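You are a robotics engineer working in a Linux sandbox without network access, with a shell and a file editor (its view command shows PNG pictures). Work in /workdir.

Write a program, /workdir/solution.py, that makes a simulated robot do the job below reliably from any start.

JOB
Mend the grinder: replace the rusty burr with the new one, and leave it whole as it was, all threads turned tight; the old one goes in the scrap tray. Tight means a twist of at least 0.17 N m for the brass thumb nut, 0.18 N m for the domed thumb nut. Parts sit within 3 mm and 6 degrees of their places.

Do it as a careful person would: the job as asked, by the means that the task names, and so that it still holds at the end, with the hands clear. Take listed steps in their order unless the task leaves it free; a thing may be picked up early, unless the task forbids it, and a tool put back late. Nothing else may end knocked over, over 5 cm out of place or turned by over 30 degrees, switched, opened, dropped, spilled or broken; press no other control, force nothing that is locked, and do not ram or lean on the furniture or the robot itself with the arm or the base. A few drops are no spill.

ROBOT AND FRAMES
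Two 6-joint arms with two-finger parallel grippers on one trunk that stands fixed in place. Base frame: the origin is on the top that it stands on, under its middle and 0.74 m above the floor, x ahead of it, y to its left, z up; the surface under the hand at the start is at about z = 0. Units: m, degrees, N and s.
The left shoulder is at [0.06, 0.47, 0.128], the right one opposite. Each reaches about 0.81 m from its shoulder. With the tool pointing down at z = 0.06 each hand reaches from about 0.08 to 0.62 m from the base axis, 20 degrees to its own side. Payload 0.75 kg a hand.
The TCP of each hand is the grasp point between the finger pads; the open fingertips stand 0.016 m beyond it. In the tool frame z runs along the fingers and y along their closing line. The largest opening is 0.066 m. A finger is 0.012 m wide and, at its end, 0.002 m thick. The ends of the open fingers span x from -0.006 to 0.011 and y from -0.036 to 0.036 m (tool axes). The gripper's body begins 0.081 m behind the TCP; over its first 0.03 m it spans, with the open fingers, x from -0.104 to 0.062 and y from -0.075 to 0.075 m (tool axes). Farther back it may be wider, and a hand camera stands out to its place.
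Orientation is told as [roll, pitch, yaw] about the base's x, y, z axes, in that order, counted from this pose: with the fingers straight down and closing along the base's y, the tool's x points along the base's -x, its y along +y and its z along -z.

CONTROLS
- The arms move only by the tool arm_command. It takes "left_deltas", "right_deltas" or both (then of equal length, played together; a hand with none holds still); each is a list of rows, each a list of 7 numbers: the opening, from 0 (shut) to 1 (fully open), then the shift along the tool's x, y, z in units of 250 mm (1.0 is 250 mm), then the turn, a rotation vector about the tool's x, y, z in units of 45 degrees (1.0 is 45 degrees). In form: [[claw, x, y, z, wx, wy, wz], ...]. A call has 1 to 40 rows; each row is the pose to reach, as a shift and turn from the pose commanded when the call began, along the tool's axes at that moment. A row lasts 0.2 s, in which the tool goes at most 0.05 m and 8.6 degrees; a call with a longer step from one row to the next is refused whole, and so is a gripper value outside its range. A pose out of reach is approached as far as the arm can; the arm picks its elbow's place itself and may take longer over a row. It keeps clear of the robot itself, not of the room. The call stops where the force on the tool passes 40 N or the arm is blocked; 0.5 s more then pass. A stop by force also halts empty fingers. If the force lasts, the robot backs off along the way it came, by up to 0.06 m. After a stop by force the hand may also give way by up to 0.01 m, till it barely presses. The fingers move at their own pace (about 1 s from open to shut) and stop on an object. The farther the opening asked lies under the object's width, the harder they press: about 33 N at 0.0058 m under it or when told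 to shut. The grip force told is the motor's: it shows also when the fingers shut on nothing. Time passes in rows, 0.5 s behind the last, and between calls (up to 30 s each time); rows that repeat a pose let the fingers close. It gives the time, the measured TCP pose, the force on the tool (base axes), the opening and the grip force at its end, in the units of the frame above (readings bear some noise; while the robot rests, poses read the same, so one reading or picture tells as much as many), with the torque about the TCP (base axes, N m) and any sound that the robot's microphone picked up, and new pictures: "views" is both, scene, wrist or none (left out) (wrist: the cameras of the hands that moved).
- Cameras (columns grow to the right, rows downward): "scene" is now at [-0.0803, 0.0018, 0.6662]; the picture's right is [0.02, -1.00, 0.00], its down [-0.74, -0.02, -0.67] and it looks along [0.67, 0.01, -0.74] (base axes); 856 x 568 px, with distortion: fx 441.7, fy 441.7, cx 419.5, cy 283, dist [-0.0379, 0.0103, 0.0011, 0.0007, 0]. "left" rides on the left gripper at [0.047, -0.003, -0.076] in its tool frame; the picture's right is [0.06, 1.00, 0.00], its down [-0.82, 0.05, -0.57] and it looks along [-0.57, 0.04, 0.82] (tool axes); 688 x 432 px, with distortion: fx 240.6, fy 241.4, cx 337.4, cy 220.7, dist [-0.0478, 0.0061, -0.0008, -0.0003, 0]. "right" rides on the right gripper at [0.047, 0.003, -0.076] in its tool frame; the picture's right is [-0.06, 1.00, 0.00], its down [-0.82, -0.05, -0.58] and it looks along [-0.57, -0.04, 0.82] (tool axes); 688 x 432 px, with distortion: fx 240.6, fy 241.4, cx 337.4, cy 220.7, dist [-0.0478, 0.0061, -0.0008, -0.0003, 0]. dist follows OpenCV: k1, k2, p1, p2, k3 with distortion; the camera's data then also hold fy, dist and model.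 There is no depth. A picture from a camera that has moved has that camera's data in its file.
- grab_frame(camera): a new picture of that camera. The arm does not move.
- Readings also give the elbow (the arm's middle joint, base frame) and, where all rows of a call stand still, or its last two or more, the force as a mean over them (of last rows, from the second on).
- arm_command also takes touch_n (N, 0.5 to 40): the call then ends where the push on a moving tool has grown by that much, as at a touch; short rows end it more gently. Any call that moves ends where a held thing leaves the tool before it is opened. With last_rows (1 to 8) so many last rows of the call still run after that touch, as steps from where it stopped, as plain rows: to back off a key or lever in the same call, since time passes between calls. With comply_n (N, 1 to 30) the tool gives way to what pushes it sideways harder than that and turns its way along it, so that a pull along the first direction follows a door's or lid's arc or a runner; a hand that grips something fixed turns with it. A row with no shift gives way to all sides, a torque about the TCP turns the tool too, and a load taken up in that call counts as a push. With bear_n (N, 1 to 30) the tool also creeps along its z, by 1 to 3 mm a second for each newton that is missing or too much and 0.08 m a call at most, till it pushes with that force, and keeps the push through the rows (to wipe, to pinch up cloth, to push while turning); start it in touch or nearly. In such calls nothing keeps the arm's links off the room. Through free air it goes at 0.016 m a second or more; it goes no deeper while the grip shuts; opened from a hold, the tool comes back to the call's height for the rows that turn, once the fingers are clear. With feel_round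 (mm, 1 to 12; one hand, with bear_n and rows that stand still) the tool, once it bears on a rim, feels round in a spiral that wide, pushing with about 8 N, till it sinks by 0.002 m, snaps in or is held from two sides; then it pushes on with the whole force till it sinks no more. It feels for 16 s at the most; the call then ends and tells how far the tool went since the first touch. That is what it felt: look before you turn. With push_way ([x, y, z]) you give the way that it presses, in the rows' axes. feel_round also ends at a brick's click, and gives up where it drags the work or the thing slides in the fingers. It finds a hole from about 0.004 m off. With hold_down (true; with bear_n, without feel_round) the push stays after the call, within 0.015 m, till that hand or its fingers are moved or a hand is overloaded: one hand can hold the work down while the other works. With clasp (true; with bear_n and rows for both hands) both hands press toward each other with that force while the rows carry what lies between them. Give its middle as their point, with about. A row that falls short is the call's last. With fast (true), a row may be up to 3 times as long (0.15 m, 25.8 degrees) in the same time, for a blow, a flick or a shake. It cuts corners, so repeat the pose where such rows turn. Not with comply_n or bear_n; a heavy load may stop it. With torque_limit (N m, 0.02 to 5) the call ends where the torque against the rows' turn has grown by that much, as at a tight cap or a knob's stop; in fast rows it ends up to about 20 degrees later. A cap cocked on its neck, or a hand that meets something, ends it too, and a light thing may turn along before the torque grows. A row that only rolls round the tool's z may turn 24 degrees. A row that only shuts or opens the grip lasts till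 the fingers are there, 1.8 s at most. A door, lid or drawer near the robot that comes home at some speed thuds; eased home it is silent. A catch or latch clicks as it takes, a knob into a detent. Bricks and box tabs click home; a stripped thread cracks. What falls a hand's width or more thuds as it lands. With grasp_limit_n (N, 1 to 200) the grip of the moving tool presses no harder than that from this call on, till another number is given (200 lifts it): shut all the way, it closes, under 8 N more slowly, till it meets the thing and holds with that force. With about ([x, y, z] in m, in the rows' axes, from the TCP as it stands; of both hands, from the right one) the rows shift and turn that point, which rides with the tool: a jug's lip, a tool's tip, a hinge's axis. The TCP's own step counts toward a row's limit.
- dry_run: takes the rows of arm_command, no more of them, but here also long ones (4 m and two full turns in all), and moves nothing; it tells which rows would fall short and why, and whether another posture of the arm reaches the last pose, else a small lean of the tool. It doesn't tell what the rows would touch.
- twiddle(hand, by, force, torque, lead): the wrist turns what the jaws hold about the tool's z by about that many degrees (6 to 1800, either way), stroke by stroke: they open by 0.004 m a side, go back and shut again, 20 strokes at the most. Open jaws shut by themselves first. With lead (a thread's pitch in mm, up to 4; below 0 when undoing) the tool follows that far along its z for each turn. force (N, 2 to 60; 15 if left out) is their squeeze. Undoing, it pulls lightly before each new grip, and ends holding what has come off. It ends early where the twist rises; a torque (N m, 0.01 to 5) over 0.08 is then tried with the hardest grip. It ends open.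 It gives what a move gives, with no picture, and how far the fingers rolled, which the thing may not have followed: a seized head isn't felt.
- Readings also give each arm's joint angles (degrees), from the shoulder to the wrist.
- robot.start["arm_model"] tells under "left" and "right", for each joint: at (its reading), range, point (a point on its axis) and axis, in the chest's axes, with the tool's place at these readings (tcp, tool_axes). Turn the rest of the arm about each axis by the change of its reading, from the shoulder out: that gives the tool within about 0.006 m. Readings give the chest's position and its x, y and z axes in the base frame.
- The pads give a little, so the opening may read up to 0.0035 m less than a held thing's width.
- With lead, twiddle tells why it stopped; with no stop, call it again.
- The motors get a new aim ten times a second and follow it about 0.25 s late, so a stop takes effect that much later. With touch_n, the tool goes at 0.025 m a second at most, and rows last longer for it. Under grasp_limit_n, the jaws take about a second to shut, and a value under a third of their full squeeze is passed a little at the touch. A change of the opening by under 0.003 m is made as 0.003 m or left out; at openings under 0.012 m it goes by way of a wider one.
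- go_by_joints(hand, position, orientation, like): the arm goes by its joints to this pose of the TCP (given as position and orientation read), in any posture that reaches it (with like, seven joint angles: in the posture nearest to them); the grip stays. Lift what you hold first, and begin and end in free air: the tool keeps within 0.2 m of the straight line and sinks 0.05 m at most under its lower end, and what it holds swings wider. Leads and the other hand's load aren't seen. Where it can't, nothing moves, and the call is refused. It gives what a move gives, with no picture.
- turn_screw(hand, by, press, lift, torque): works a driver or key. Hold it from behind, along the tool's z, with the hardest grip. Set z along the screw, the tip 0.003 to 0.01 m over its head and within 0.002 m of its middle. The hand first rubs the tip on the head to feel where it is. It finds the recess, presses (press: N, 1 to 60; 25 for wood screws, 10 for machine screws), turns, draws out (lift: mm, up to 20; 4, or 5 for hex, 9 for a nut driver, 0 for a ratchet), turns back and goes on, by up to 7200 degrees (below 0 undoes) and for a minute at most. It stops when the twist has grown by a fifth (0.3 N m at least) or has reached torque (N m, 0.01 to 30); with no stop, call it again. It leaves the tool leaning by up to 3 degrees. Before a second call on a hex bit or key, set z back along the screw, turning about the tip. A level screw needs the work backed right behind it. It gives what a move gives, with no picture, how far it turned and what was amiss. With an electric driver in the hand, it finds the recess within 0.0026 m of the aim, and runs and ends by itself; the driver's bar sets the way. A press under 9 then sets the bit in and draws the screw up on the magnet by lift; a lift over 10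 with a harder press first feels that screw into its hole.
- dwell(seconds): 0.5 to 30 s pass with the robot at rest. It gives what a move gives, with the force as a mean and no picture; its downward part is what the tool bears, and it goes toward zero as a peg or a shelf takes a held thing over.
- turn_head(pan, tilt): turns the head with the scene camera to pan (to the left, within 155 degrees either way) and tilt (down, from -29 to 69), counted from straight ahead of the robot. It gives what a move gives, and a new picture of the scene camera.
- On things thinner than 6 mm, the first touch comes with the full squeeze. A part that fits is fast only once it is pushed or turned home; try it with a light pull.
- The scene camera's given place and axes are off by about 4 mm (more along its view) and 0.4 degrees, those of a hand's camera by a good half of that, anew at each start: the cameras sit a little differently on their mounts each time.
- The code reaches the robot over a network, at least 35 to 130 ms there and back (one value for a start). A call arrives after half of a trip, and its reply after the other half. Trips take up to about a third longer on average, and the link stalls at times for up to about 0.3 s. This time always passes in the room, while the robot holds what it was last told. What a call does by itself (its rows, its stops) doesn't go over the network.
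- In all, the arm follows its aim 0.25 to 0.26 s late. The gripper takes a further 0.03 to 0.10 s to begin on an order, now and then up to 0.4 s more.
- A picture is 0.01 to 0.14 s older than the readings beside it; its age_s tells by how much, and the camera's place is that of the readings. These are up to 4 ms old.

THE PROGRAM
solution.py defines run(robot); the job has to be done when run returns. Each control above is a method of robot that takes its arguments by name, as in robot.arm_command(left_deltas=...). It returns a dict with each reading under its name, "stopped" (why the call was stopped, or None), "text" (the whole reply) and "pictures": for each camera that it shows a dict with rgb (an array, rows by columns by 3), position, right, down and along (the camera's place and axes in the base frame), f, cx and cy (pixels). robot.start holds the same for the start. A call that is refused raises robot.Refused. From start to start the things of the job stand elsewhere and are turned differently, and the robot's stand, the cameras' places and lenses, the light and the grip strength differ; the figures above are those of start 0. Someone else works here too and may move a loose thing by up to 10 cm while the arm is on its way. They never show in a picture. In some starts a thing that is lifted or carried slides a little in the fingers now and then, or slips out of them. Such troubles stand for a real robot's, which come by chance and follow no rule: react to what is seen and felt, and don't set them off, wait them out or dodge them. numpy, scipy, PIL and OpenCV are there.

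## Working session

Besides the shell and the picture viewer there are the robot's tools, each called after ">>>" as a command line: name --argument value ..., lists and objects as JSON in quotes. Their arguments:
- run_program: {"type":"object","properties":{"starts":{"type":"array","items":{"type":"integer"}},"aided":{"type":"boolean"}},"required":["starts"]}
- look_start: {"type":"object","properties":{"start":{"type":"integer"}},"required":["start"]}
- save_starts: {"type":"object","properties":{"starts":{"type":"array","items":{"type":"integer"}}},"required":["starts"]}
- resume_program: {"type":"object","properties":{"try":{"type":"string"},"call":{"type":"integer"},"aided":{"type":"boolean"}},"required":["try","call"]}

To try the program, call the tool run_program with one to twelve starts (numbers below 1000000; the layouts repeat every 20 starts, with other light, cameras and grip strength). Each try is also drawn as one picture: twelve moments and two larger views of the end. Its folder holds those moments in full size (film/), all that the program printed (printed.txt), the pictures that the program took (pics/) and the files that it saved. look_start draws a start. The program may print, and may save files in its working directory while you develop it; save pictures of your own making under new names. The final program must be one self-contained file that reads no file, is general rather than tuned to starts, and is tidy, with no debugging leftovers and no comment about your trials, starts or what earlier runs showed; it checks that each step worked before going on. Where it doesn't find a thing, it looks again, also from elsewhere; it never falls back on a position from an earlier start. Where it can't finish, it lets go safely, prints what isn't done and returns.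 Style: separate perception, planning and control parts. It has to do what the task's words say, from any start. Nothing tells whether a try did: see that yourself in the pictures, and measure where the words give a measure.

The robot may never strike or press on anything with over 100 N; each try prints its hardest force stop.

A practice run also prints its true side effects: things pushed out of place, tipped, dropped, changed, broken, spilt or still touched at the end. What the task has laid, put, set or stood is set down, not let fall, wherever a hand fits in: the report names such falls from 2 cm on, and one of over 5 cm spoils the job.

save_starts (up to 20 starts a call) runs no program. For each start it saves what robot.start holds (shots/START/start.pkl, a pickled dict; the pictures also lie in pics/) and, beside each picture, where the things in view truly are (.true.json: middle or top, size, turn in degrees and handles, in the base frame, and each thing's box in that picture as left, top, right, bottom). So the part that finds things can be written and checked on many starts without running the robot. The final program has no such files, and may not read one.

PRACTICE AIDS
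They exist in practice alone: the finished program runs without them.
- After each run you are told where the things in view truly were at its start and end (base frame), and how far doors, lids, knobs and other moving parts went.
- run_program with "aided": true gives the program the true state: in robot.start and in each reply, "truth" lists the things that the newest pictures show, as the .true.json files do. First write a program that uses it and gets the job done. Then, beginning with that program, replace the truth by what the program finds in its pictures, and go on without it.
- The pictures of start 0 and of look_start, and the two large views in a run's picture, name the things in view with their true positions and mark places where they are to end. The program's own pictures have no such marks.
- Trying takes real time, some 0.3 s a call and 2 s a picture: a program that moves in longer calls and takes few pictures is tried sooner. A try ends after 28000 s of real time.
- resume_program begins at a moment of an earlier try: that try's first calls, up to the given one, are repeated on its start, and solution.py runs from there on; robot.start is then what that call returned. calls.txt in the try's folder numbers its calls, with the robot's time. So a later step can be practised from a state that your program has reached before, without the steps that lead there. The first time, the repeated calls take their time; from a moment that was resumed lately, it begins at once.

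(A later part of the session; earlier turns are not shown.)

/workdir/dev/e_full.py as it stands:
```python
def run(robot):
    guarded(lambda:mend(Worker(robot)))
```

```bash
cd /workdir/dev; wc -l p*.py devlog.py e_full.py; cat p0_head.py p1_shapes.py p1b_parts.py
```

```text
  101 p0_head.py
  175 p1_shapes.py
   77 p1b_parts.py
  189 p2_fit.py
  181 p2b_world.py
   71 p3a_chain.py
  242 p3b_plan.py
  177 p4_arm.py
  544 p5_job.py
    0 parts_dev.py
   77 devlog.py
    2 e_full.py
 1836 total
"""Mend a coffee grinder: strip it, swap the rusty burr for the new one, and build it up again.

Lengths are in metres and angles in degrees unless a name says otherwise; poses are 4 x 4 matrices.
"""
from dataclasses import dataclass
from functools import cached_property, lru_cache

import cv2
import numpy as np
from scipy.spatial import ConvexHull, cKDTree
from scipy.spatial.transform import Rotation

# ======================================================================================
# Geometry
# ======================================================================================

UP = np.array([0.0, 0.0, 1.0])
TOOL_DOWN = np.diag([-1.0, 1.0, -1.0])
FULL_OPENING = 0.066


class Trouble(Exception):
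    """A step did not work and could not be made good."""


def turn(rotvec):
    return cv2.Rodrigues(np.radians(np.asarray(rotvec, float)))[0]


def turn_of(matrix):
    return Rotation.from_matrix(matrix[:3, :3]).as_rotvec(degrees=True)


def pose(position=(0, 0, 0), axes=None):
    result = np.eye(4)
    result[:3, 3] = position
    if axes is not None:
        result[:3, :3] = axes
    return result


def upright(x, y, z, yaw=0.0):
    return pose((x, y, z), turn([0, 0, yaw]))


def shifted(frame, shift):
    return pose(frame[:3, 3] + shift, frame[:3, :3])


def inverse(frame):
    return pose(-frame[:3, :3].T @ frame[:3, 3], frame[:3, :3].T)


def carry(frame, points):
    return np.asarray(points, float) @ frame[:3, :3].T + frame[:3, 3]


def nudged(frame, step):
    """The frame shifted by step[:3] and turned about its origin by step[3:], both in outer axes."""
    return pose(frame[:3, 3] + step[:3], turn(step[3:]) @ frame[:3, :3])


def difference(frame, origin):
    """The step that nudges origin onto frame."""
    return np.r_[frame[:3, 3] - origin[:3, 3], turn_of(frame[:3, :3] @ origin[:3, :3].T)]


def between(start, end, pace, turn_pace=5.0):
    """Evenly spaced poses on the straight way from start to end, without the first."""
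    step = difference(end, start)
    count = int(max(1, np.ceil(max(np.linalg.norm(step[:3]) / pace, np.linalg.norm(step[3:]) / turn_pace))))
    return [nudged(start, step * i / count) for i in range(1, count + 1)]


def nearest_axes(matrix):
    u, _, v = np.linalg.svd(np.asarray(matrix, float))
    return u @ v


def yaw_of(frame):
    return np.degrees(np.arctan2(frame[1, 0] - frame[0, 1], frame[0, 0] + frame[1, 1]))


def tilt_of(frame):
    return np.degrees(np.arccos(np.clip(frame[2, 2], -1, 1)))


def wrap(angle, period=360.0):
    return (angle + period / 2) % period - period / 2


def tool_axes(yaw, lean=0.0):
    """Fingers down, turned by yaw, then leaned about their closing line toward the camera's side."""
    return turn([0, 0, yaw]) @ turn([0, -lean, 0]) @ TOOL_DOWN


def spread(shift, angle):
    """Covariance of a step from its standard deviations, each one number or three."""
    return np.diag(np.r_[np.broadcast_to(shift, 3), np.broadcast_to(angle, 3)] ** 2)


# ======================================================================================
# Shapes
# ======================================================================================
# An outline is an array of samples: point, tangent, polarity. It runs anticlockwise round what it
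# bounds; the polarity is 1 where the outside is brighter, -1 where it is darker, and 0 for either.

def segment(a, b, count, polarity=0):
    a, b = np.asarray(a, float), np.asarray(b, float)
    along = (np.arange(count)[:, None] + 0.5) / count
    return np.c_[a + along * (b - a), np.tile((b - a) / np.linalg.norm(b - a), (count, 1)), np.full(count, polarity)]


def circle(radius, z, count, polarity=0, x=0.0, y=0.0):
    angle = np.linspace(0, 2 * np.pi, count, endpoint=False)
    cos, sin, zero = np.cos(angle), np.sin(angle), np.zeros(count)
    return np.c_[x + radius * cos, y + radius * sin, zero + z, -sin, cos, zero, zero + polarity]


def rectangle(half_x, half_y, z, count, polarity=0, rounding=0.0):
    x, y = half_x - rounding, half_y - rounding
    sides = (((x, half_y), (-x, half_y)), ((-half_x, y), (-half_x, -y)), ((-x, -half_y), (x, -half_y)),
             ((half_x, -y), (half_x, y)))
    return np.vstack([segment((*a, z), (*b, z), count, polarity) for a, b in sides])


def placed(frame, outline):
    return np.c_[carry(frame, outline[:, :3]), outline[:, 3:6] @ frame[:3, :3].T, outline[:, 6:]]


class Lump:
    """A convex solid; count is the number of samples that its silhouette gives to an outline."""

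    def __init__(self, corners, count=0, polarity=0):
        hull = ConvexHull(corners)
        self.corners, self.count, self.polarity = hull.points[hull.vertices], count, polarity
        self.planes = np.unique(hull.equations.round(6) + 0.0, axis=0)
        self.faces = hull.points[hull.simplices]

    def surface(self, spacing):
        """Points that cover the faces."""
        points = []
        for face in self.faces:
            count = int(np.ceil(np.linalg.norm(face - np.roll(face, 1, 0), axis=1).max() / spacing))
            i, j = np.triu_indices(count + 1)
            points.append(np.c_[i, j - i, count - j] @ face / count)
        return np.vstack(points)

    def silhouette(self, eye):
        ahead = self.corners.mean(0) - eye
        ahead /= np.linalg.norm(ahead)
        across = np.cross(ahead, np.eye(3)[np.argmin(np.abs(ahead))])
        rays = self.corners - eye
        flat = rays @ np.array([np.cross(ahead, across), across]).T / np.maximum(rays @ ahead, 1e-3)[:, None]
        ring = cv2.convexHull((1000 * flat).astype(np.float32), returnPoints=False).ravel()
        ring = np.r_[ring, ring[0]]
        way = np.r_[0, np.cumsum(np.linalg.norm(np.diff(flat[ring], axis=0), axis=1))]
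        stops = (np.arange(self.count) + 0.5) / self.count * way[-1]
        side = np.searchsorted(way, stops) - 1
        a, b = self.corners[ring[side]], self.corners[ring[side + 1]]
        points = a + ((stops - way[side]) / (way[side + 1] - way[side]))[:, None] * (b - a)
        return np.c_[points, (b - a) / np.linalg.norm(b - a, axis=1)[:, None], np.full(self.count, self.polarity)]


def block(xs, ys, zs, count=0, polarity=0):
    """A box from its spans; a single number stands for the span from minus to plus that."""
    xs, ys = (span if np.ndim(span) else (-span, span) for span in (xs, ys))
    return Lump([(x, y, z) for x in xs for y in ys for z in zs], count, polarity)


def lathe(profile, count=0, polarity=0, x=0.0, y=0.0, sides=24):
    """A round solid from (radius, z) pairs."""
    swell = 1 + (np.pi / sides) ** 2 / 3
    return Lump(np.vstack([circle(radius * swell, z, sides, 0, x, y)[:, :3] for radius, z in profile]), count, polarity)


def wall(section, pieces):
    """A hollow round solid as wedges, from the (radius, z) corners of its section."""
    rings = np.array([circle(radius, z, pieces)[:, :3] for radius, z in section])
    return [Lump(np.vstack([rings[:, i - 1], rings[:, i]])) for i in range(pieces)]


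class Shape:
    """Solid lumps that hide things and stand in the way; sharp edges, and skins that only give a silhouette."""

    def __init__(self, lumps, edges=(), skins=()):
        self.lumps, self.edges = lumps, list(edges)
        self.skins = [lump for lump in (*lumps, *skins) if lump.count]
        self.planes = np.vstack([lump.planes for lump in lumps]).astype(np.float32)
        self.firsts = np.cumsum([0] + [len(lump.planes) for lump in lumps[:-1]])
        self.corners = np.vstack([lump.corners for lump in lumps])
        self.middle = (self.corners.min(0) + self.corners.max(0)) / 2
        self.radius = np.linalg.norm(self.corners - self.middle, axis=1).max()

    @cached_property
    def cloud(self):
        """Points that cover the solids."""
        spacing = max(0.004, self.radius / 30)
        points = np.vstack([lump.surface(spacing) for lump in self.lumps])
        return points[np.unique(np.round(points / spacing), axis=0, return_index=True)[1]]

    def outline(self, eye):
        edges = np.vstack(self.edges + [skin.silhouette(eye) for skin in self.skins])
        return edges[~self.hides(eye, edges[:, :3], -0.0004)]

    def _heights(self, points):
        return self.planes[:, :3] @ np.atleast_2d(points).astype(np.float32).T + self.planes[:, 3:]

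    def hides(self, eye, points, margin=0.0005):
        """Which points the solids, grown by margin, hide from the eye."""
        rays = points - eye
        nearest = np.clip(rays @ (self.middle - eye) / (rays * rays).sum(1), 0, 1)
        hidden = np.linalg.norm(eye + nearest[:, None] * rays - self.middle, axis=1) < self.radius + 0.002
        if hidden.any():
            a, b = self._heights(points[hidden]) - margin, self._heights(eye) - margin
            crossing = a / np.where(a == b, 1e-9, a - b)
            enter = np.maximum.reduceat(np.where(a > 0, np.where(b > 0, 2, crossing), 0), self.firsts)
            leave = np.minimum.reduceat(np.where((a <= 0) & (b > 0), crossing, 1), self.firsts)
            hidden[hidden] = (enter < leave).any(0)
        return hidden

    def clearance(self, points):
        """How far the points are outside the solids, at the least."""
        gaps = np.linalg.norm(points - self.middle, axis=1) - self.radius
        near = gaps < 0.05
        if near.any():
            gaps[near] = np.maximum.reduceat(self._heights(points[near]), self.firsts).min(0)
        return gaps


class Group:
    """Several (shape, pose) pairs that are fitted as one rigid body."""

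    def __init__(self, members):
        self.members = members

    def outline(self, eye):
        pieces = []
        for index, (shape, frame) in enumerate(self.members):
            edges = placed(frame, shape.outline(carry(inverse(frame), eye)))
            pieces.append(edges[~hidden_by(self.members[:index] + self.members[index + 1:], eye, edges[:, :3], -0.0002)])
        return np.vstack(pieces)


def hidden_by(members, eye, points, margin=0.0005):
    hidden = np.zeros(len(points), bool)
    for shape, frame in members:
        back = inverse(frame)
        hidden |= shape.hides(carry(back, eye), carry(back, points), margin)
    return hidden


class Fingers:
    """The outline of both fingers as the hand's camera sees them, in the tool frame."""

    def __init__(self, width):
        self.lines, self.hulls = [], []
        for side in (1, -1):
            y = side * width / 2
            front, back = np.array([0.0080, y, 0.01535]), np.array([-0.00164, y, 0.01535])
            inner = np.array([-0.0160, y + side * 0.0040, -0.024])
            outer = np.array([0.0141, y + side * 0.0146, -0.014])
            corner = front + [0, side * 0.0025, 0]
            for a, b, count in ((back + 0.04 * (inner - back), back + 1.4 * (inner - back), 30),
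                                (front + 0.15 * (back - front), back + 0.15 * (front - back), 10),
                                (corner + 1.3 * (outer - corner), corner + 0.05 * (outer - corner), 30)):
                self.lines.append(segment(a, b, count, 1) if side > 0 else segment(b, a, count, 1))
            tip = [(x, y, 0.016) for x in (0.008, -0.002) for y in (0, 0.0025)]
            tip += [(x, y, -0.040) for x in (0.019, -0.022) for y in (0.0045, 0.025)]
            root = [(x, y, z) for x in (0.027, -0.028) for y in (0.005, 0.032) for z in (-0.036, -0.056)]
            self.hulls += [(np.array(lump) + [0, width / 2, 0]) * [1, side, 1] for lump in (tip, root)]

    def outline(self, eye):
        return np.vstack(self.lines)


# Each part's frame lies at the middle of its underside; the body's x points away from its drawer.
STUDS = ((-0.057, 0.057), (0.057, -0.057))
BODY = Shape(
    [block(0.0798, 0.0798, (0.001, 0.012), 100, 1), block(0.068, 0.068, (0.012, 0.081)),
     block(0.0738, 0.0738, (0.0814, 0.0849), 140, 1), block((-0.072, -0.068), 0.044, (0.013, 0.053)),
     block((-0.089, -0.072), 0.008, (0.025, 0.041)), lathe([(0.005, 0.085), (0.005, 0.139)], 16, sides=12),
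     lathe([(0.004, 0.139), (0.003, 0.160)], sides=8), *wall([(0.025, 0.085), (0.030, 0.085), (0.028, 0.0952),
                                                             (0.026, 0.0952)], 8),
     *[lathe([(0.003, 0.085), (0.003, 0.0995)], 0, 0, x, y, 8) for x, y in STUDS]],
    [circle(0.025, 0.0956, 40, 1), circle(0.028, 0.0956, 40, -1), *[circle(0.002, 0.1, 8, -1, x, y) for x, y in STUDS]])
SEATED_HOPPER = Shape(
    [lathe([(0.011, 0.040), (0.011, 0.054)], sides=12), block(0.0055, 0.044, (0.041, 0.0465)),
     *wall([(0.031, 0.004), (0.035, 0.004), (0.047, 0.040), (0.047, 0.048), (0.045, 0.048)], 12),
     *[block(span, 0.069, (0, 0.0038)) for span in ((-0.069, -0.03), (0.03, 0.069))],
     *[block(0.03, span, (0, 0.0038)) for span in ((-0.069, -0.03), (0.03, 0.069))]],
    [circle(0.0434, 0.0484, 70, 1), circle(0.011, 0.054, 16),
     *[segment((i * 0.0057, j * 0.013, 0.0465), (i * 0.0057, j * 0.04, 0.0465), 8) for i in (1, -1) for j in (1, -1)]])
HOPPER = Shape(
    SEATED_HOPPER.lumps,
    [*SEATED_HOPPER.edges, circle(0.0062, 0.054, 12, 1), *[circle(0.004, 0.0039, 10, 0, x, y) for x, y in STUDS]],
    [block(0.069, 0.069, (0.0003, 0.0037), 110, 1)])
BRASS_NUT = Shape(
    [lathe([(0.0131, 0.0053), (0.0131, 0.016)], 44), lathe([(0.0083, 0), (0.0083, 0.0053)], sides=12)],
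    [circle(0.0130, 0.016, 20), circle(0.0037, 0.016, 8, 1)])
DOMED_NUT = Shape(
    [lathe([(0.014, 0.005), (0.014, 0.0145), (0.0105, 0.0172), (0.006, 0.0192), (0.001, 0.020)], 56),
     lathe([(0.009, 0), (0.009, 0.005)], sides=12)],
    [circle(0.014, 0.0144, 24)])
CRANK = Shape(
    [block(0.0092, 0.0092, (0, 0.012), 20), block(0.007, (-0.089, -0.009), (0, 0.004), 50),
     lathe([(0.007, 0.006), (0.0122, 0.014), (0.0122, 0.0316), (0.008, 0.036)], 36, y=-0.0832)],
    [rectangle(0.004, 0.004, 0.012, 4, 1), rectangle(0.0092, 0.0092, 0.012, 6)])
BURR = Shape(
    [lathe([(0.0116, 0.022), (0.0116, 0.035)], 24), lathe([(0.0198, 0), (0.0198, 0.002), (0.012, 0.022)], 24)],
    [circle(0.0116, 0.035, 32), circle(0.0063, 0.035, 20, 1)])
BOARD = Shape([block(0.16, 0.36, (-0.012, 0))], [rectangle(0.16, 0.36, 0, 40, -1)])
TRAY = Shape(
    [block(0.053, 0.043, (0, 0.003)),
     *[block(0.054, span, (0, 0.021)) for span in ((-0.044, -0.0425), (0.0425, 0.044))],
     *[block(span, 0.044, (0, 0.021)) for span in ((-0.054, -0.0525), (0.0525, 0.054))]],
    [rectangle(0.055, 0.045, 0.022, 12, -1, 0.007), rectangle(0.052, 0.042, 0.022, 12, 1, 0.007),
     rectangle(0.0505, 0.0405, 0.006, 12, -1, 0.007)])
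BOARD_TOP, TRAY_FLOOR = 0.012, 0.004
# Room kept free behind the board, where the leaflet stands, and round the robot's mast and feet.
BACKDROP = Shape([Lump([(x, y, z) for x, z in ((0.19, 0), (0.23, 0.27), (0.24, 0)) for y in (-0.36, 0.36)])])
MAST = Shape([block((-0.08, 0.05), 0.04, (0, 0.4))])
FOOT = Shape([lathe([(0.11, 0), (0.11, 0.02), (0.07, 0.12)], sides=10)])


@dataclass(frozen=True, eq=False)
class Kind:
    """What is known of a sort of part."""
    shape: Shape
    tip: float              # height of the fingertips over its underside when it is gripped
    girth: float            # its width between the pads
    gate: float             # height over its seat at which its bore meets the shaft or stud
    clear: float            # height over its seat from which it can move sideways
    thread: float = 0.0     # length of its thread
    yaws: tuple = ()        # the ways to grip it, if it is not round
    weight: float = 0.0     # in newtons, if it is heavy enough to be felt

    @property
    def opening(self):
        return self.girth + 0.011


PITCH = 0.001
DOMED_KIND = Kind(DOMED_NUT, tip=0.003, girth=0.026, gate=0.009, clear=0.022, thread=0.0067)
BRASS_KIND = Kind(BRASS_NUT, tip=0.003, girth=0.0235, gate=0.011, clear=0.023, thread=0.0063)
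CRANK_KIND = Kind(CRANK, tip=0.0035, girth=0.0177, gate=0.021, clear=0.036, yaws=(90, -90))
HOPPER_KIND = Kind(HOPPER, tip=0.036, girth=0.0201, gate=0.035, clear=0.088, yaws=(90, -90), weight=5.0)
BURR_KIND = Kind(BURR, tip=0.0235, girth=0.0212, gate=0.075, clear=0.087)
KNOB = np.array([0.0, -0.0832, 0.022])
KNOB_KIND = Kind(CRANK, tip=0.017, girth=0.024, gate=0.0, clear=0.025)
CRANK_SAG = pose((0, 0, 0.001), turn([10, 0, 0]))       # how the crank hangs on its square without the nut
```

```bash
cd /workdir/dev; cat p2_fit.py p2b_world.py
```

```text
# ======================================================================================
# Perception: pictures and outline fitting
# ======================================================================================

GAMMA = 2.2


class View:
    """A picture with its camera; frame is the camera's pose (right, down, along)."""

    def __init__(self, picture):
        self.rgb = np.asarray(picture["rgb"])
        self.image = cv2.GaussianBlur(self.rgb.astype(np.float32) ** GAMMA, (0, 0), 0.6) ** (1 / GAMMA)
        axes = nearest_axes(np.array([picture["right"], picture["down"], picture["along"]]).T)
        self.frame = pose(picture["position"], axes)
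        self.focal = np.array([picture["f"], picture.get("fy", picture["f"])], float)
        self.centre = np.array([picture["cx"], picture["cy"]], float)
        self.dist = np.array(picture.get("dist", np.zeros(5)), float)
        self.covered = np.zeros(self.rgb.shape[:2], bool)

    @property
    def eye(self):
        return self.frame[:3, 3]

    def project(self, points):
        local = (np.asarray(points, float) - self.eye) @ self.frame[:3, :3]
        depth = np.maximum(local[..., 2], 1e-4)
        x, y = local[..., 0] / depth, local[..., 1] / depth
        rr = np.minimum(x * x + y * y, 5.0)
        k1, k2, p1, p2, k3 = self.dist
        gain = 1 + rr * (k1 + rr * (k2 + rr * k3))
        bent = np.stack([x * gain + 2 * p1 * x * y + p2 * (rr + 2 * x * x),
                         y * gain + p1 * (rr + 2 * y * y) + 2 * p2 * x * y], -1)
        return np.clip(bent * self.focal + self.centre, -3e4, 3e4)

    def rays(self, pixels):
        matrix = np.array([[self.focal[0], 0, self.centre[0]], [0, self.focal[1], self.centre[1]], [0, 0, 1]])
        flat = cv2.undistortPoints(np.asarray(pixels, float).reshape(-1, 1, 2), matrix, self.dist).reshape(-1, 2)
        return np.c_[flat, np.ones(len(flat))] @ self.frame[:3, :3].T

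    def on_level(self, pixels, z):
        rays = self.rays(pixels)
        return self.eye + rays * ((z - self.eye[2]) / rays[:, 2])[:, None]

    def sees(self, pixels, border=4):
        height, width = self.covered.shape
        u, v = pixels[..., 0], pixels[..., 1]
        inside = (u > border) & (u < width - 1 - border) & (v > border) & (v < height - 1 - border)
        return inside & ~self.covered[np.clip(v.astype(int), 0, height - 1), np.clip(u.astype(int), 0, width - 1)]

    def sample(self, pixels):
        pixels = pixels.astype(np.float32)
        return cv2.remap(self.image, pixels[..., 0], pixels[..., 1], cv2.INTER_CUBIC,
                         borderMode=cv2.BORDER_REPLICATE)


def find_edges(view, outline, reach):
    """Looks across each sample of an outline for the edge; gives its pixel, the normal and whether it is there."""
    points, tangents, polarity = outline[:, :3], outline[:, 3:6], outline[:, 6]
    pixels = view.project(points)
    along = view.project(points + 1e-4 * tangents) - pixels
    along /= np.linalg.norm(along, axis=1)[:, None] + 1e-12
    normal = np.c_[-along[:, 1], along[:, 0]]
    pitch = 0.25 if reach <= 3 else 0.5
    span = int(round(1 / pitch))
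    offsets = np.arange(-reach - 1.5, reach + 1.5 + pitch / 2, pitch)
    across = pixels[:, None] + offsets[None, :, None] * normal[:, None]
    profile = np.abs(sum(view.sample(across + side * along[:, None]) for side in (-1, 0, 1))) / 3
    change, light = (values[:, span:] - values[:, :-span] for values in (profile, profile ** GAMMA))
    offsets = (offsets[span:] + offsets[:-span]) / 2
    strength = np.where(change.sum(2) * polarity[:, None] < 0, 0, np.linalg.norm(change, axis=2))
    best = np.argmax(strength * (1 - 0.3 * np.abs(offsets) / reach) * (np.abs(offsets) < reach + 0.6), 1)
    peak = strength[np.arange(len(best)), best]
    light = np.linalg.norm(light, axis=2) * (strength > 0) * (np.abs(offsets - offsets[best][:, None]) < 1.9)
    weight = np.clip(light - 0.6 * light.max(1, keepdims=True), 0, None)
    offset = (weight * offsets).sum(1) / (weight.sum(1) + 1e-9)
    return pixels + offset[:, None] * normal, normal, (peak > 5) & (np.abs(offset) < reach)


def visible(view, points, obstacles=()):
    """Which points lie in the picture, with neither the fingers nor a (shape, pose) of obstacles before them."""
    seen = view.sees(view.project(points)) & ((points - view.eye) @ view.frame[:3, 2] > 0.02)
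    return seen & ~hidden_by(obstacles, view.eye, points)


class Match:
    """The result of an outline fit: pose, its covariance, and the share and number of samples that agree."""

    def __init__(self, frame, covariance, share=0.0, count=0):
        self.frame, self.covariance, self.share, self.count = frame, covariance, share, count


def fit_outline(views, shape, expected, prior, start=None, obstacles=(), reaches=(5, 3, 2, 1.5)):
    """Moves a shape from its expected pose, held by a prior covariance, till its outline lies on the edges."""
    frame = expected if start is None else start
    stiffness = np.linalg.inv(prior)
    match = Match(frame, prior)
    for reach in reaches:
        local, targets, normals, found, used = [], [], [], [], []
        for view in views:
            outline = shape.outline(carry(inverse(frame), view.eye))
            outline = outline[visible(view, carry(frame, outline[:, :3]), obstacles)]
            if len(outline):
                edges = find_edges(view, placed(frame, outline), reach)
                for store, item in zip((used, local, targets, normals, found), (view, outline[:, :3], *edges)):
                    store.append(item)
        if sum(len(item) for item in local) < 8:
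            return Match(frame, prior)
        found = np.concatenate(found)

        def misfit(trial):
            return np.concatenate([((view.project(carry(trial, points)) - target) * normal).sum(1)
                                   for view, points, target, normal in zip(used, local, targets, normals)])

        probes = np.diag([1e-5] * 3 + [1e-2] * 3)
        base = misfit(frame)
        slope = np.stack([(misfit(nudged(frame, probe)) - base) / probe.sum() for probe in probes], 1)
        drift, step = difference(frame, expected), np.zeros(6)
        for scale in (reach / 2, reach / 3, reach / 4, reach / 5, reach / 5):
            weight = found / (1 + ((base + slope @ step) / scale) ** 2) ** 2 / max(0.6, reach / 2) ** 2
            information = slope.T @ (slope * weight[:, None]) + stiffness
            step = -np.linalg.solve(information, slope.T @ (weight * base) + stiffness @ drift)
        frame = nudged(frame, step)
        agree = found & (np.abs(base + slope @ step) < 0.7)
        match = Match(frame, np.linalg.inv(information), agree.mean(), int(agree.sum()))
    return match


def search_outline(views, shape, expected, prior, obstacles=(), tries=25, reach=10):
    """Fits an outline from many first guesses drawn from the prior, and gives the fit that agrees best."""
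    draws = np.random.default_rng(0).multivariate_normal(np.zeros(6), prior, tries)
    draws[0] = 0
    stages = [stage for stage in (10, 10, 7, 5, 3, 2) if stage <= reach]
    rough = [fit_outline(views, shape, expected, prior, nudged(expected, draw), obstacles, stages) for draw in draws]
    best = max(rough, key=lambda match: match.count * match.share)
    return fit_outline(views, shape, expected, prior, best.frame, obstacles, (2, 2, 1.5))


def edge_maps(view, tolerance):
    """How strong an edge lies near each pixel, less the clutter round it: 16 maps by the way to the
    brighter side, then 16 for either side."""
    gx, gy = (cv2.Sobel(view.image, cv2.CV_32F, *order, scale=1 / 8) for order in ((1, 0), (0, 1)))
    whole = np.sqrt((gx * gx + gy * gy).sum(2)) + 1e-3
    floor = 2 + 2 * np.median(whole)
    kernel = cv2.getStructuringElement(cv2.MORPH_ELLIPSE, (2 * tolerance + 1,) * 2)
    maps = np.zeros((32, *whole.shape), np.float32)
    for index in range(8):
        change = gx * np.float32(np.cos(index * np.pi / 8)) + gy * np.float32(np.sin(index * np.pi / 8))
        strength = (np.linalg.norm(change, axis=2) / whole) ** 8 * whole ** 2 / (whole ** 2 + floor ** 2)
        brighter = change.sum(2) > 0
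        for slots, layer in (([index], strength * brighter), ([index + 8], strength * ~brighter),
                             ([index + 16, index + 24], strength)):
            layer = cv2.dilate(layer, kernel)
            maps[slots] = layer - 0.5 * cv2.blur(layer, (10 * tolerance + 1,) * 2)
    return maps


def detect(view, shape, rests, spots, pitch, obstacles=(), keep=8, tile=0.08):
    """Tries a shape in each resting pose at each spot; gives the best distinct poses with their scores."""
    spots = spots[view.sees(view.project(spots), -20) & ((spots - view.eye) @ view.frame[:3, 2] > 0.04)]
    if not len(spots):
        return []
    distance = np.percentile(np.linalg.norm(spots - view.eye, axis=1), 20)
    maps = edge_maps(view, int(np.clip(round(0.5 * pitch * view.focal[0] / distance), 1, 6)))
    height, width = view.covered.shape
    scores = np.zeros((len(spots), len(rests)))
    tiles = np.unique(np.floor(spots / tile), axis=0, return_inverse=True)[1].ravel()
    for members in (np.flatnonzero(tiles == label) for label in range(tiles.max() + 1)):
        centre = spots[members].mean(0)
        for index, rest in enumerate(rests):
            outline = placed(rest, shape.outline(carry(inverse(rest), view.eye - centre)))
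            outline = outline[::max(1, len(outline) // 50)]
            along = view.project(centre + outline[:, :3] + 1e-4 * outline[:, 3:6]) - view.project(centre + outline[:, :3])
            way = np.round(np.arctan2(along[:, 0], -along[:, 1]) * 8 / np.pi).astype(int)
            layer = np.where(outline[:, 6] == 0, 16 + way % 16, (way + 8 * (outline[:, 6] < 0)) % 16)
            pixels = view.project(spots[members, None] + outline[:, :3]) + 0.5
            seen = view.sees(pixels)
            u, v = np.clip(pixels[..., 0], 0, width - 1).astype(int), np.clip(pixels[..., 1], 0, height - 1).astype(int)
            scores[members, index] = (maps[layer, v, u] * seen).sum(1) / np.maximum(seen.sum(1), 0.75 * len(outline))
    scores[hidden_by(obstacles, view.eye, spots + [0, 0, 0.008])] = 0
    found = []
    while len(found) < keep and scores.max() > 0:
        spot, index = np.unravel_index(np.argmax(scores), scores.shape)
        found.append((scores[spot, index], shifted(rests[index], spots[spot])))
        alike = [np.linalg.norm(difference(rest, rests[index])[3:]) < 40 for rest in rests]
        scores[np.ix_(np.linalg.norm(spots - spots[spot], axis=1) < 0.015, alike)] = 0
    return found


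# ======================================================================================
# Perception: the things on the bench
# ======================================================================================

@dataclass(eq=False)
class Thing:
    """A part of the grinder. Its frame is None while it is in a hand or its place is not known."""
    name: str
    kind: Kind
    seat: np.ndarray
    frame: np.ndarray = None
    seated: bool = False


def lattice(xs, ys, pitch, z=0.0):
    x, y = np.meshgrid(np.arange(*xs, pitch), np.arange(*ys, pitch))
    return np.c_[x.ravel(), y.ravel(), np.full(x.size, z)]


def headings(period, step):
    return [upright(0, 0, 0, yaw) for yaw in np.arange(0, period, step)]


class World:
    """Where everything is believed to be. The grinder's body is the landmark that the arms are aligned to."""

    BENCH = ((0.0, 0.60), (-0.62, 0.62))

    def __init__(self, shoulders):
        self.body = self.board = self.tray = None
        self.fixtures = [(MAST, np.eye(4))] + [(FOOT, upright(*shoulder, 0)) for shoulder in shoulders]
        self.dome = Thing("domed nut", DOMED_KIND, upright(0, 0, 0.151))
        self.crank = Thing("crank", CRANK_KIND, upright(0, 0, 0.139))
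        self.nuts = [Thing(f"{place} brass nut", BRASS_KIND, upright(x, y, 0.089))
                     for place, (x, y) in zip(("front", "rear"), STUDS)]
        self.hopper = Thing("hopper", HOPPER_KIND, upright(0, 0, 0.085))
        self.old_burr = Thing("rusty burr", BURR_KIND, upright(0, 0, 0.085))
        self.new_burr = Thing("new burr", BURR_KIND, upright(0, 0, 0.085))
        self.things = [self.dome, self.crank, *self.nuts, self.hopper, self.old_burr, self.new_burr]
        for thing in self.things[:-1]:
            thing.seated, thing.frame = True, thing.seat
        self.body = np.eye(4)

    def move_body(self, frame):
        for thing in self.things:
            if thing.seated:
                thing.frame = frame @ inverse(self.body) @ thing.frame
        self.body = frame

    def seat(self, thing):
        return self.body @ thing.seat

    def shape_of(self, thing):
        return SEATED_HOPPER if thing is self.hopper and thing.seated else thing.kind.shape

    def grinder(self, *skip):
        """The body and what sits on it, as (shape, pose) pairs."""
        return [(BODY, self.body)] + [(self.shape_of(thing), thing.frame) for thing in self.things
                                      if thing.seated and thing not in skip]

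    def solids(self, *skip):
        """Everything that stands on the bench."""
        loose = [(thing.kind.shape, thing.frame) for thing in self.things
                 if not thing.seated and thing.frame is not None and thing not in skip]
        return self.grinder(*skip) + loose + ([] if self.tray is None else [(TRAY, self.tray)])

    def cloud(self, *skip):
        members = self.solids(*skip) + self.fixtures + [(BACKDROP, self.board)]
        return np.vstack([carry(frame, shape.cloud) for shape, frame in members])

    def on_board(self, points, inset=0.0):
        local = carry(inverse(self.board), points)
        return (np.abs(local[..., :2]) < BOARD.corners[:, :2].max(0) - inset).all(-1)

    def in_tray(self, point):
        return self.tray is not None and (np.abs(carry(inverse(self.tray), point)) < [0.05, 0.04, 0.04]).all()

    def level(self, points, inset=0.0):
        """Height of the board or the bench under the points."""
        return np.where(self.on_board(points, inset), BOARD_TOP, 0.0)

    def floor_spots(self, pitch, near=None, within=None):
        """Places where a loose thing may rest."""
        spots = lattice(*self.BENCH, pitch)
        if near is not None:
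            spots = spots[np.linalg.norm(spots[:, :2] - near[:2], axis=1) < within]
        spots[:, 2] = self.level(spots)
        free = carry(inverse(self.board), spots)[:, 0] < 0.2
        for shape, frame in self.fixtures + [(BODY, self.body)]:
            free &= shape.clearance(carry(inverse(frame), spots + [0, 0, 0.005])) > 0.004
        return spots[free]


def best_of(view, shape, guesses, prior, obstacles=(), reaches=(5, 3, 2, 1.5)):
    """Refines what detect gave, and ranks it by score and fit together."""
    matches = [(score, fit_outline([view], shape, frame, prior, obstacles=obstacles, reaches=reaches))
               for score, frame in guesses]
    return sorted(((score + 0.5 * match.share, match) for score, match in matches), key=lambda pair: -pair[0])


def find_grinder(view, world):
    """The pose of the grinder's body in a picture of the bench, or None."""
    whole = Group([(shape, inverse(world.body) @ frame) for shape, frame in world.grinder()])
    guesses = detect(view, whole, headings(360, 10), lattice((0.12, 0.56), (-0.42, 0.42), 0.012, BOARD_TOP), 0.012,
                     tile=0.22)
    guesses += [(score, frame @ heading) for score, frame in guesses[:1] for heading in headings(360, 90)[1:]]
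    prior = spread([0.008, 0.008, 0.0005], [0.1, 0.1, 5])
    matches = [match for _, match in best_of(view, whole, guesses, prior, reaches=(7, 5, 3, 2, 1.5))]
    best = max(matches, key=lambda match: match.share * match.count, default=None)
    if best is None or best.share < 0.33 or best.count < 100:
        return None
    return upright(*best.frame[:2, 3], BOARD_TOP, yaw_of(best.frame))


def find_board(view, world):
    """The pose of the board's top, its x away from the robot, or None."""
    x, y = world.body[:2, 3]
    guesses = detect(view, BOARD, headings(180, 2), lattice((x - 0.12, x + 0.12), (y - 0.3, y + 0.3), 0.012, BOARD_TOP),
                     0.012, tile=2.0)
    ranked = best_of(view, BOARD, guesses, spread([0.01, 0.01, 0.003], [0.4, 0.4, 2]), world.grinder(), (7, 5, 3, 2))
    if not ranked or ranked[0][1].share < 0.4:
        return None
    frame = ranked[0][1].frame
    return upright(*frame[:2, 3], BOARD_TOP, wrap(yaw_of(frame), 180))


def tray_guesses(view, world, near=None, within=None):
    """Likely poses of the tray with their merits, the best first."""
    spots = world.floor_spots(0.008, near, within)
    guesses = detect(view, TRAY, headings(180, 10), spots, 0.008, world.grinder(), tile=0.16)
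    ranked = best_of(view, TRAY, guesses, spread([0.005, 0.005, 0.003], [0.5, 0.5, 4]), world.grinder())
    return [(merit, match.frame) for merit, match in ranked]


def part_guesses(view, world, thing, near=None, within=None):
    """Likely poses of a loose part with their merits, the best first."""
    kind, solids = thing.kind, world.solids(thing)
    pitch = 0.008 if kind is HOPPER_KIND else 0.004
    spots = world.floor_spots(pitch, near, within)
    for other in world.things:
        if other is not thing and other.frame is not None and not other.seated:
            spots = spots[other.kind.shape.clearance(carry(inverse(other.frame), spots + [0, 0, 0.003])) > 0.005]
    rests = headings(360, 6) if kind.yaws else [np.eye(4)]
    guesses = detect(view, kind.shape, rests, spots, pitch, solids)
    ranked = best_of(view, kind.shape, guesses, spread(0.003, [0.5, 0.5, 4 if kind.yaws else 0.01]), solids, (3, 2, 1.5))
    return [(merit, match.frame) for merit, match in ranked]


def camera_mount(view, mount, width):
    """The pose of a hand's camera in the tool frame, put right by where the fingers show in its picture."""
    view.frame = mount
    match = search_outline([view], Fingers(width), np.eye(4), spread(0.0025, 0.2), tries=8)
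    return inverse(match.frame) @ mount if match.share > 0.5 else None


def see_tool(view, tool, doubt, landmarks, obstacles, tries):
    """The true pose of the tool, from where the landmarks show in its camera's picture."""
    group = Group([(shape, inverse(tool) @ frame) for shape, frame in landmarks])
    match = search_outline([view], group, tool, doubt, obstacles, tries, reach=10 if tries > 1 else 7)
    return Match(tool @ inverse(match.frame) @ tool, match.covariance, match.share, match.count)


def see_part(view, shape, expected, shift, angle, obstacles, tries=1):
    """Fits a part near its expected pose; shift and angle say how far off that may be, in the part's axes."""
    axes = np.kron(np.eye(2), expected[:3, :3])
    prior = axes @ spread(shift, angle) @ axes.T
    return search_outline([view], shape, expected, prior, obstacles, tries, reach=10 if tries > 4 else 5)


def see_load(view, shape, expected, pads, has_yaw, obstacles):
    """Fits a gripped part near its expected pose; pads is the frame between the finger pads."""
    lever = np.eye(6)
    lever[:3, 3:] = np.radians(np.cross(expected[:3, 3] - pads[:3, 3], np.eye(3)))
    axes = lever @ np.kron(np.eye(2), pads[:3, :3])
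    prior = axes @ spread([0.0015, 0.001, 0.002], [1.2, 2.5, 1.5]) @ axes.T
    if not has_yaw:
        spin = np.r_[0, 0, 0, expected[:3, 2]]
        prior -= 0.999 * np.outer(prior @ spin, prior @ spin) / (spin @ prior @ spin)
    return search_outline([view], shape, expected, prior, obstacles, 2, reach=5)
```

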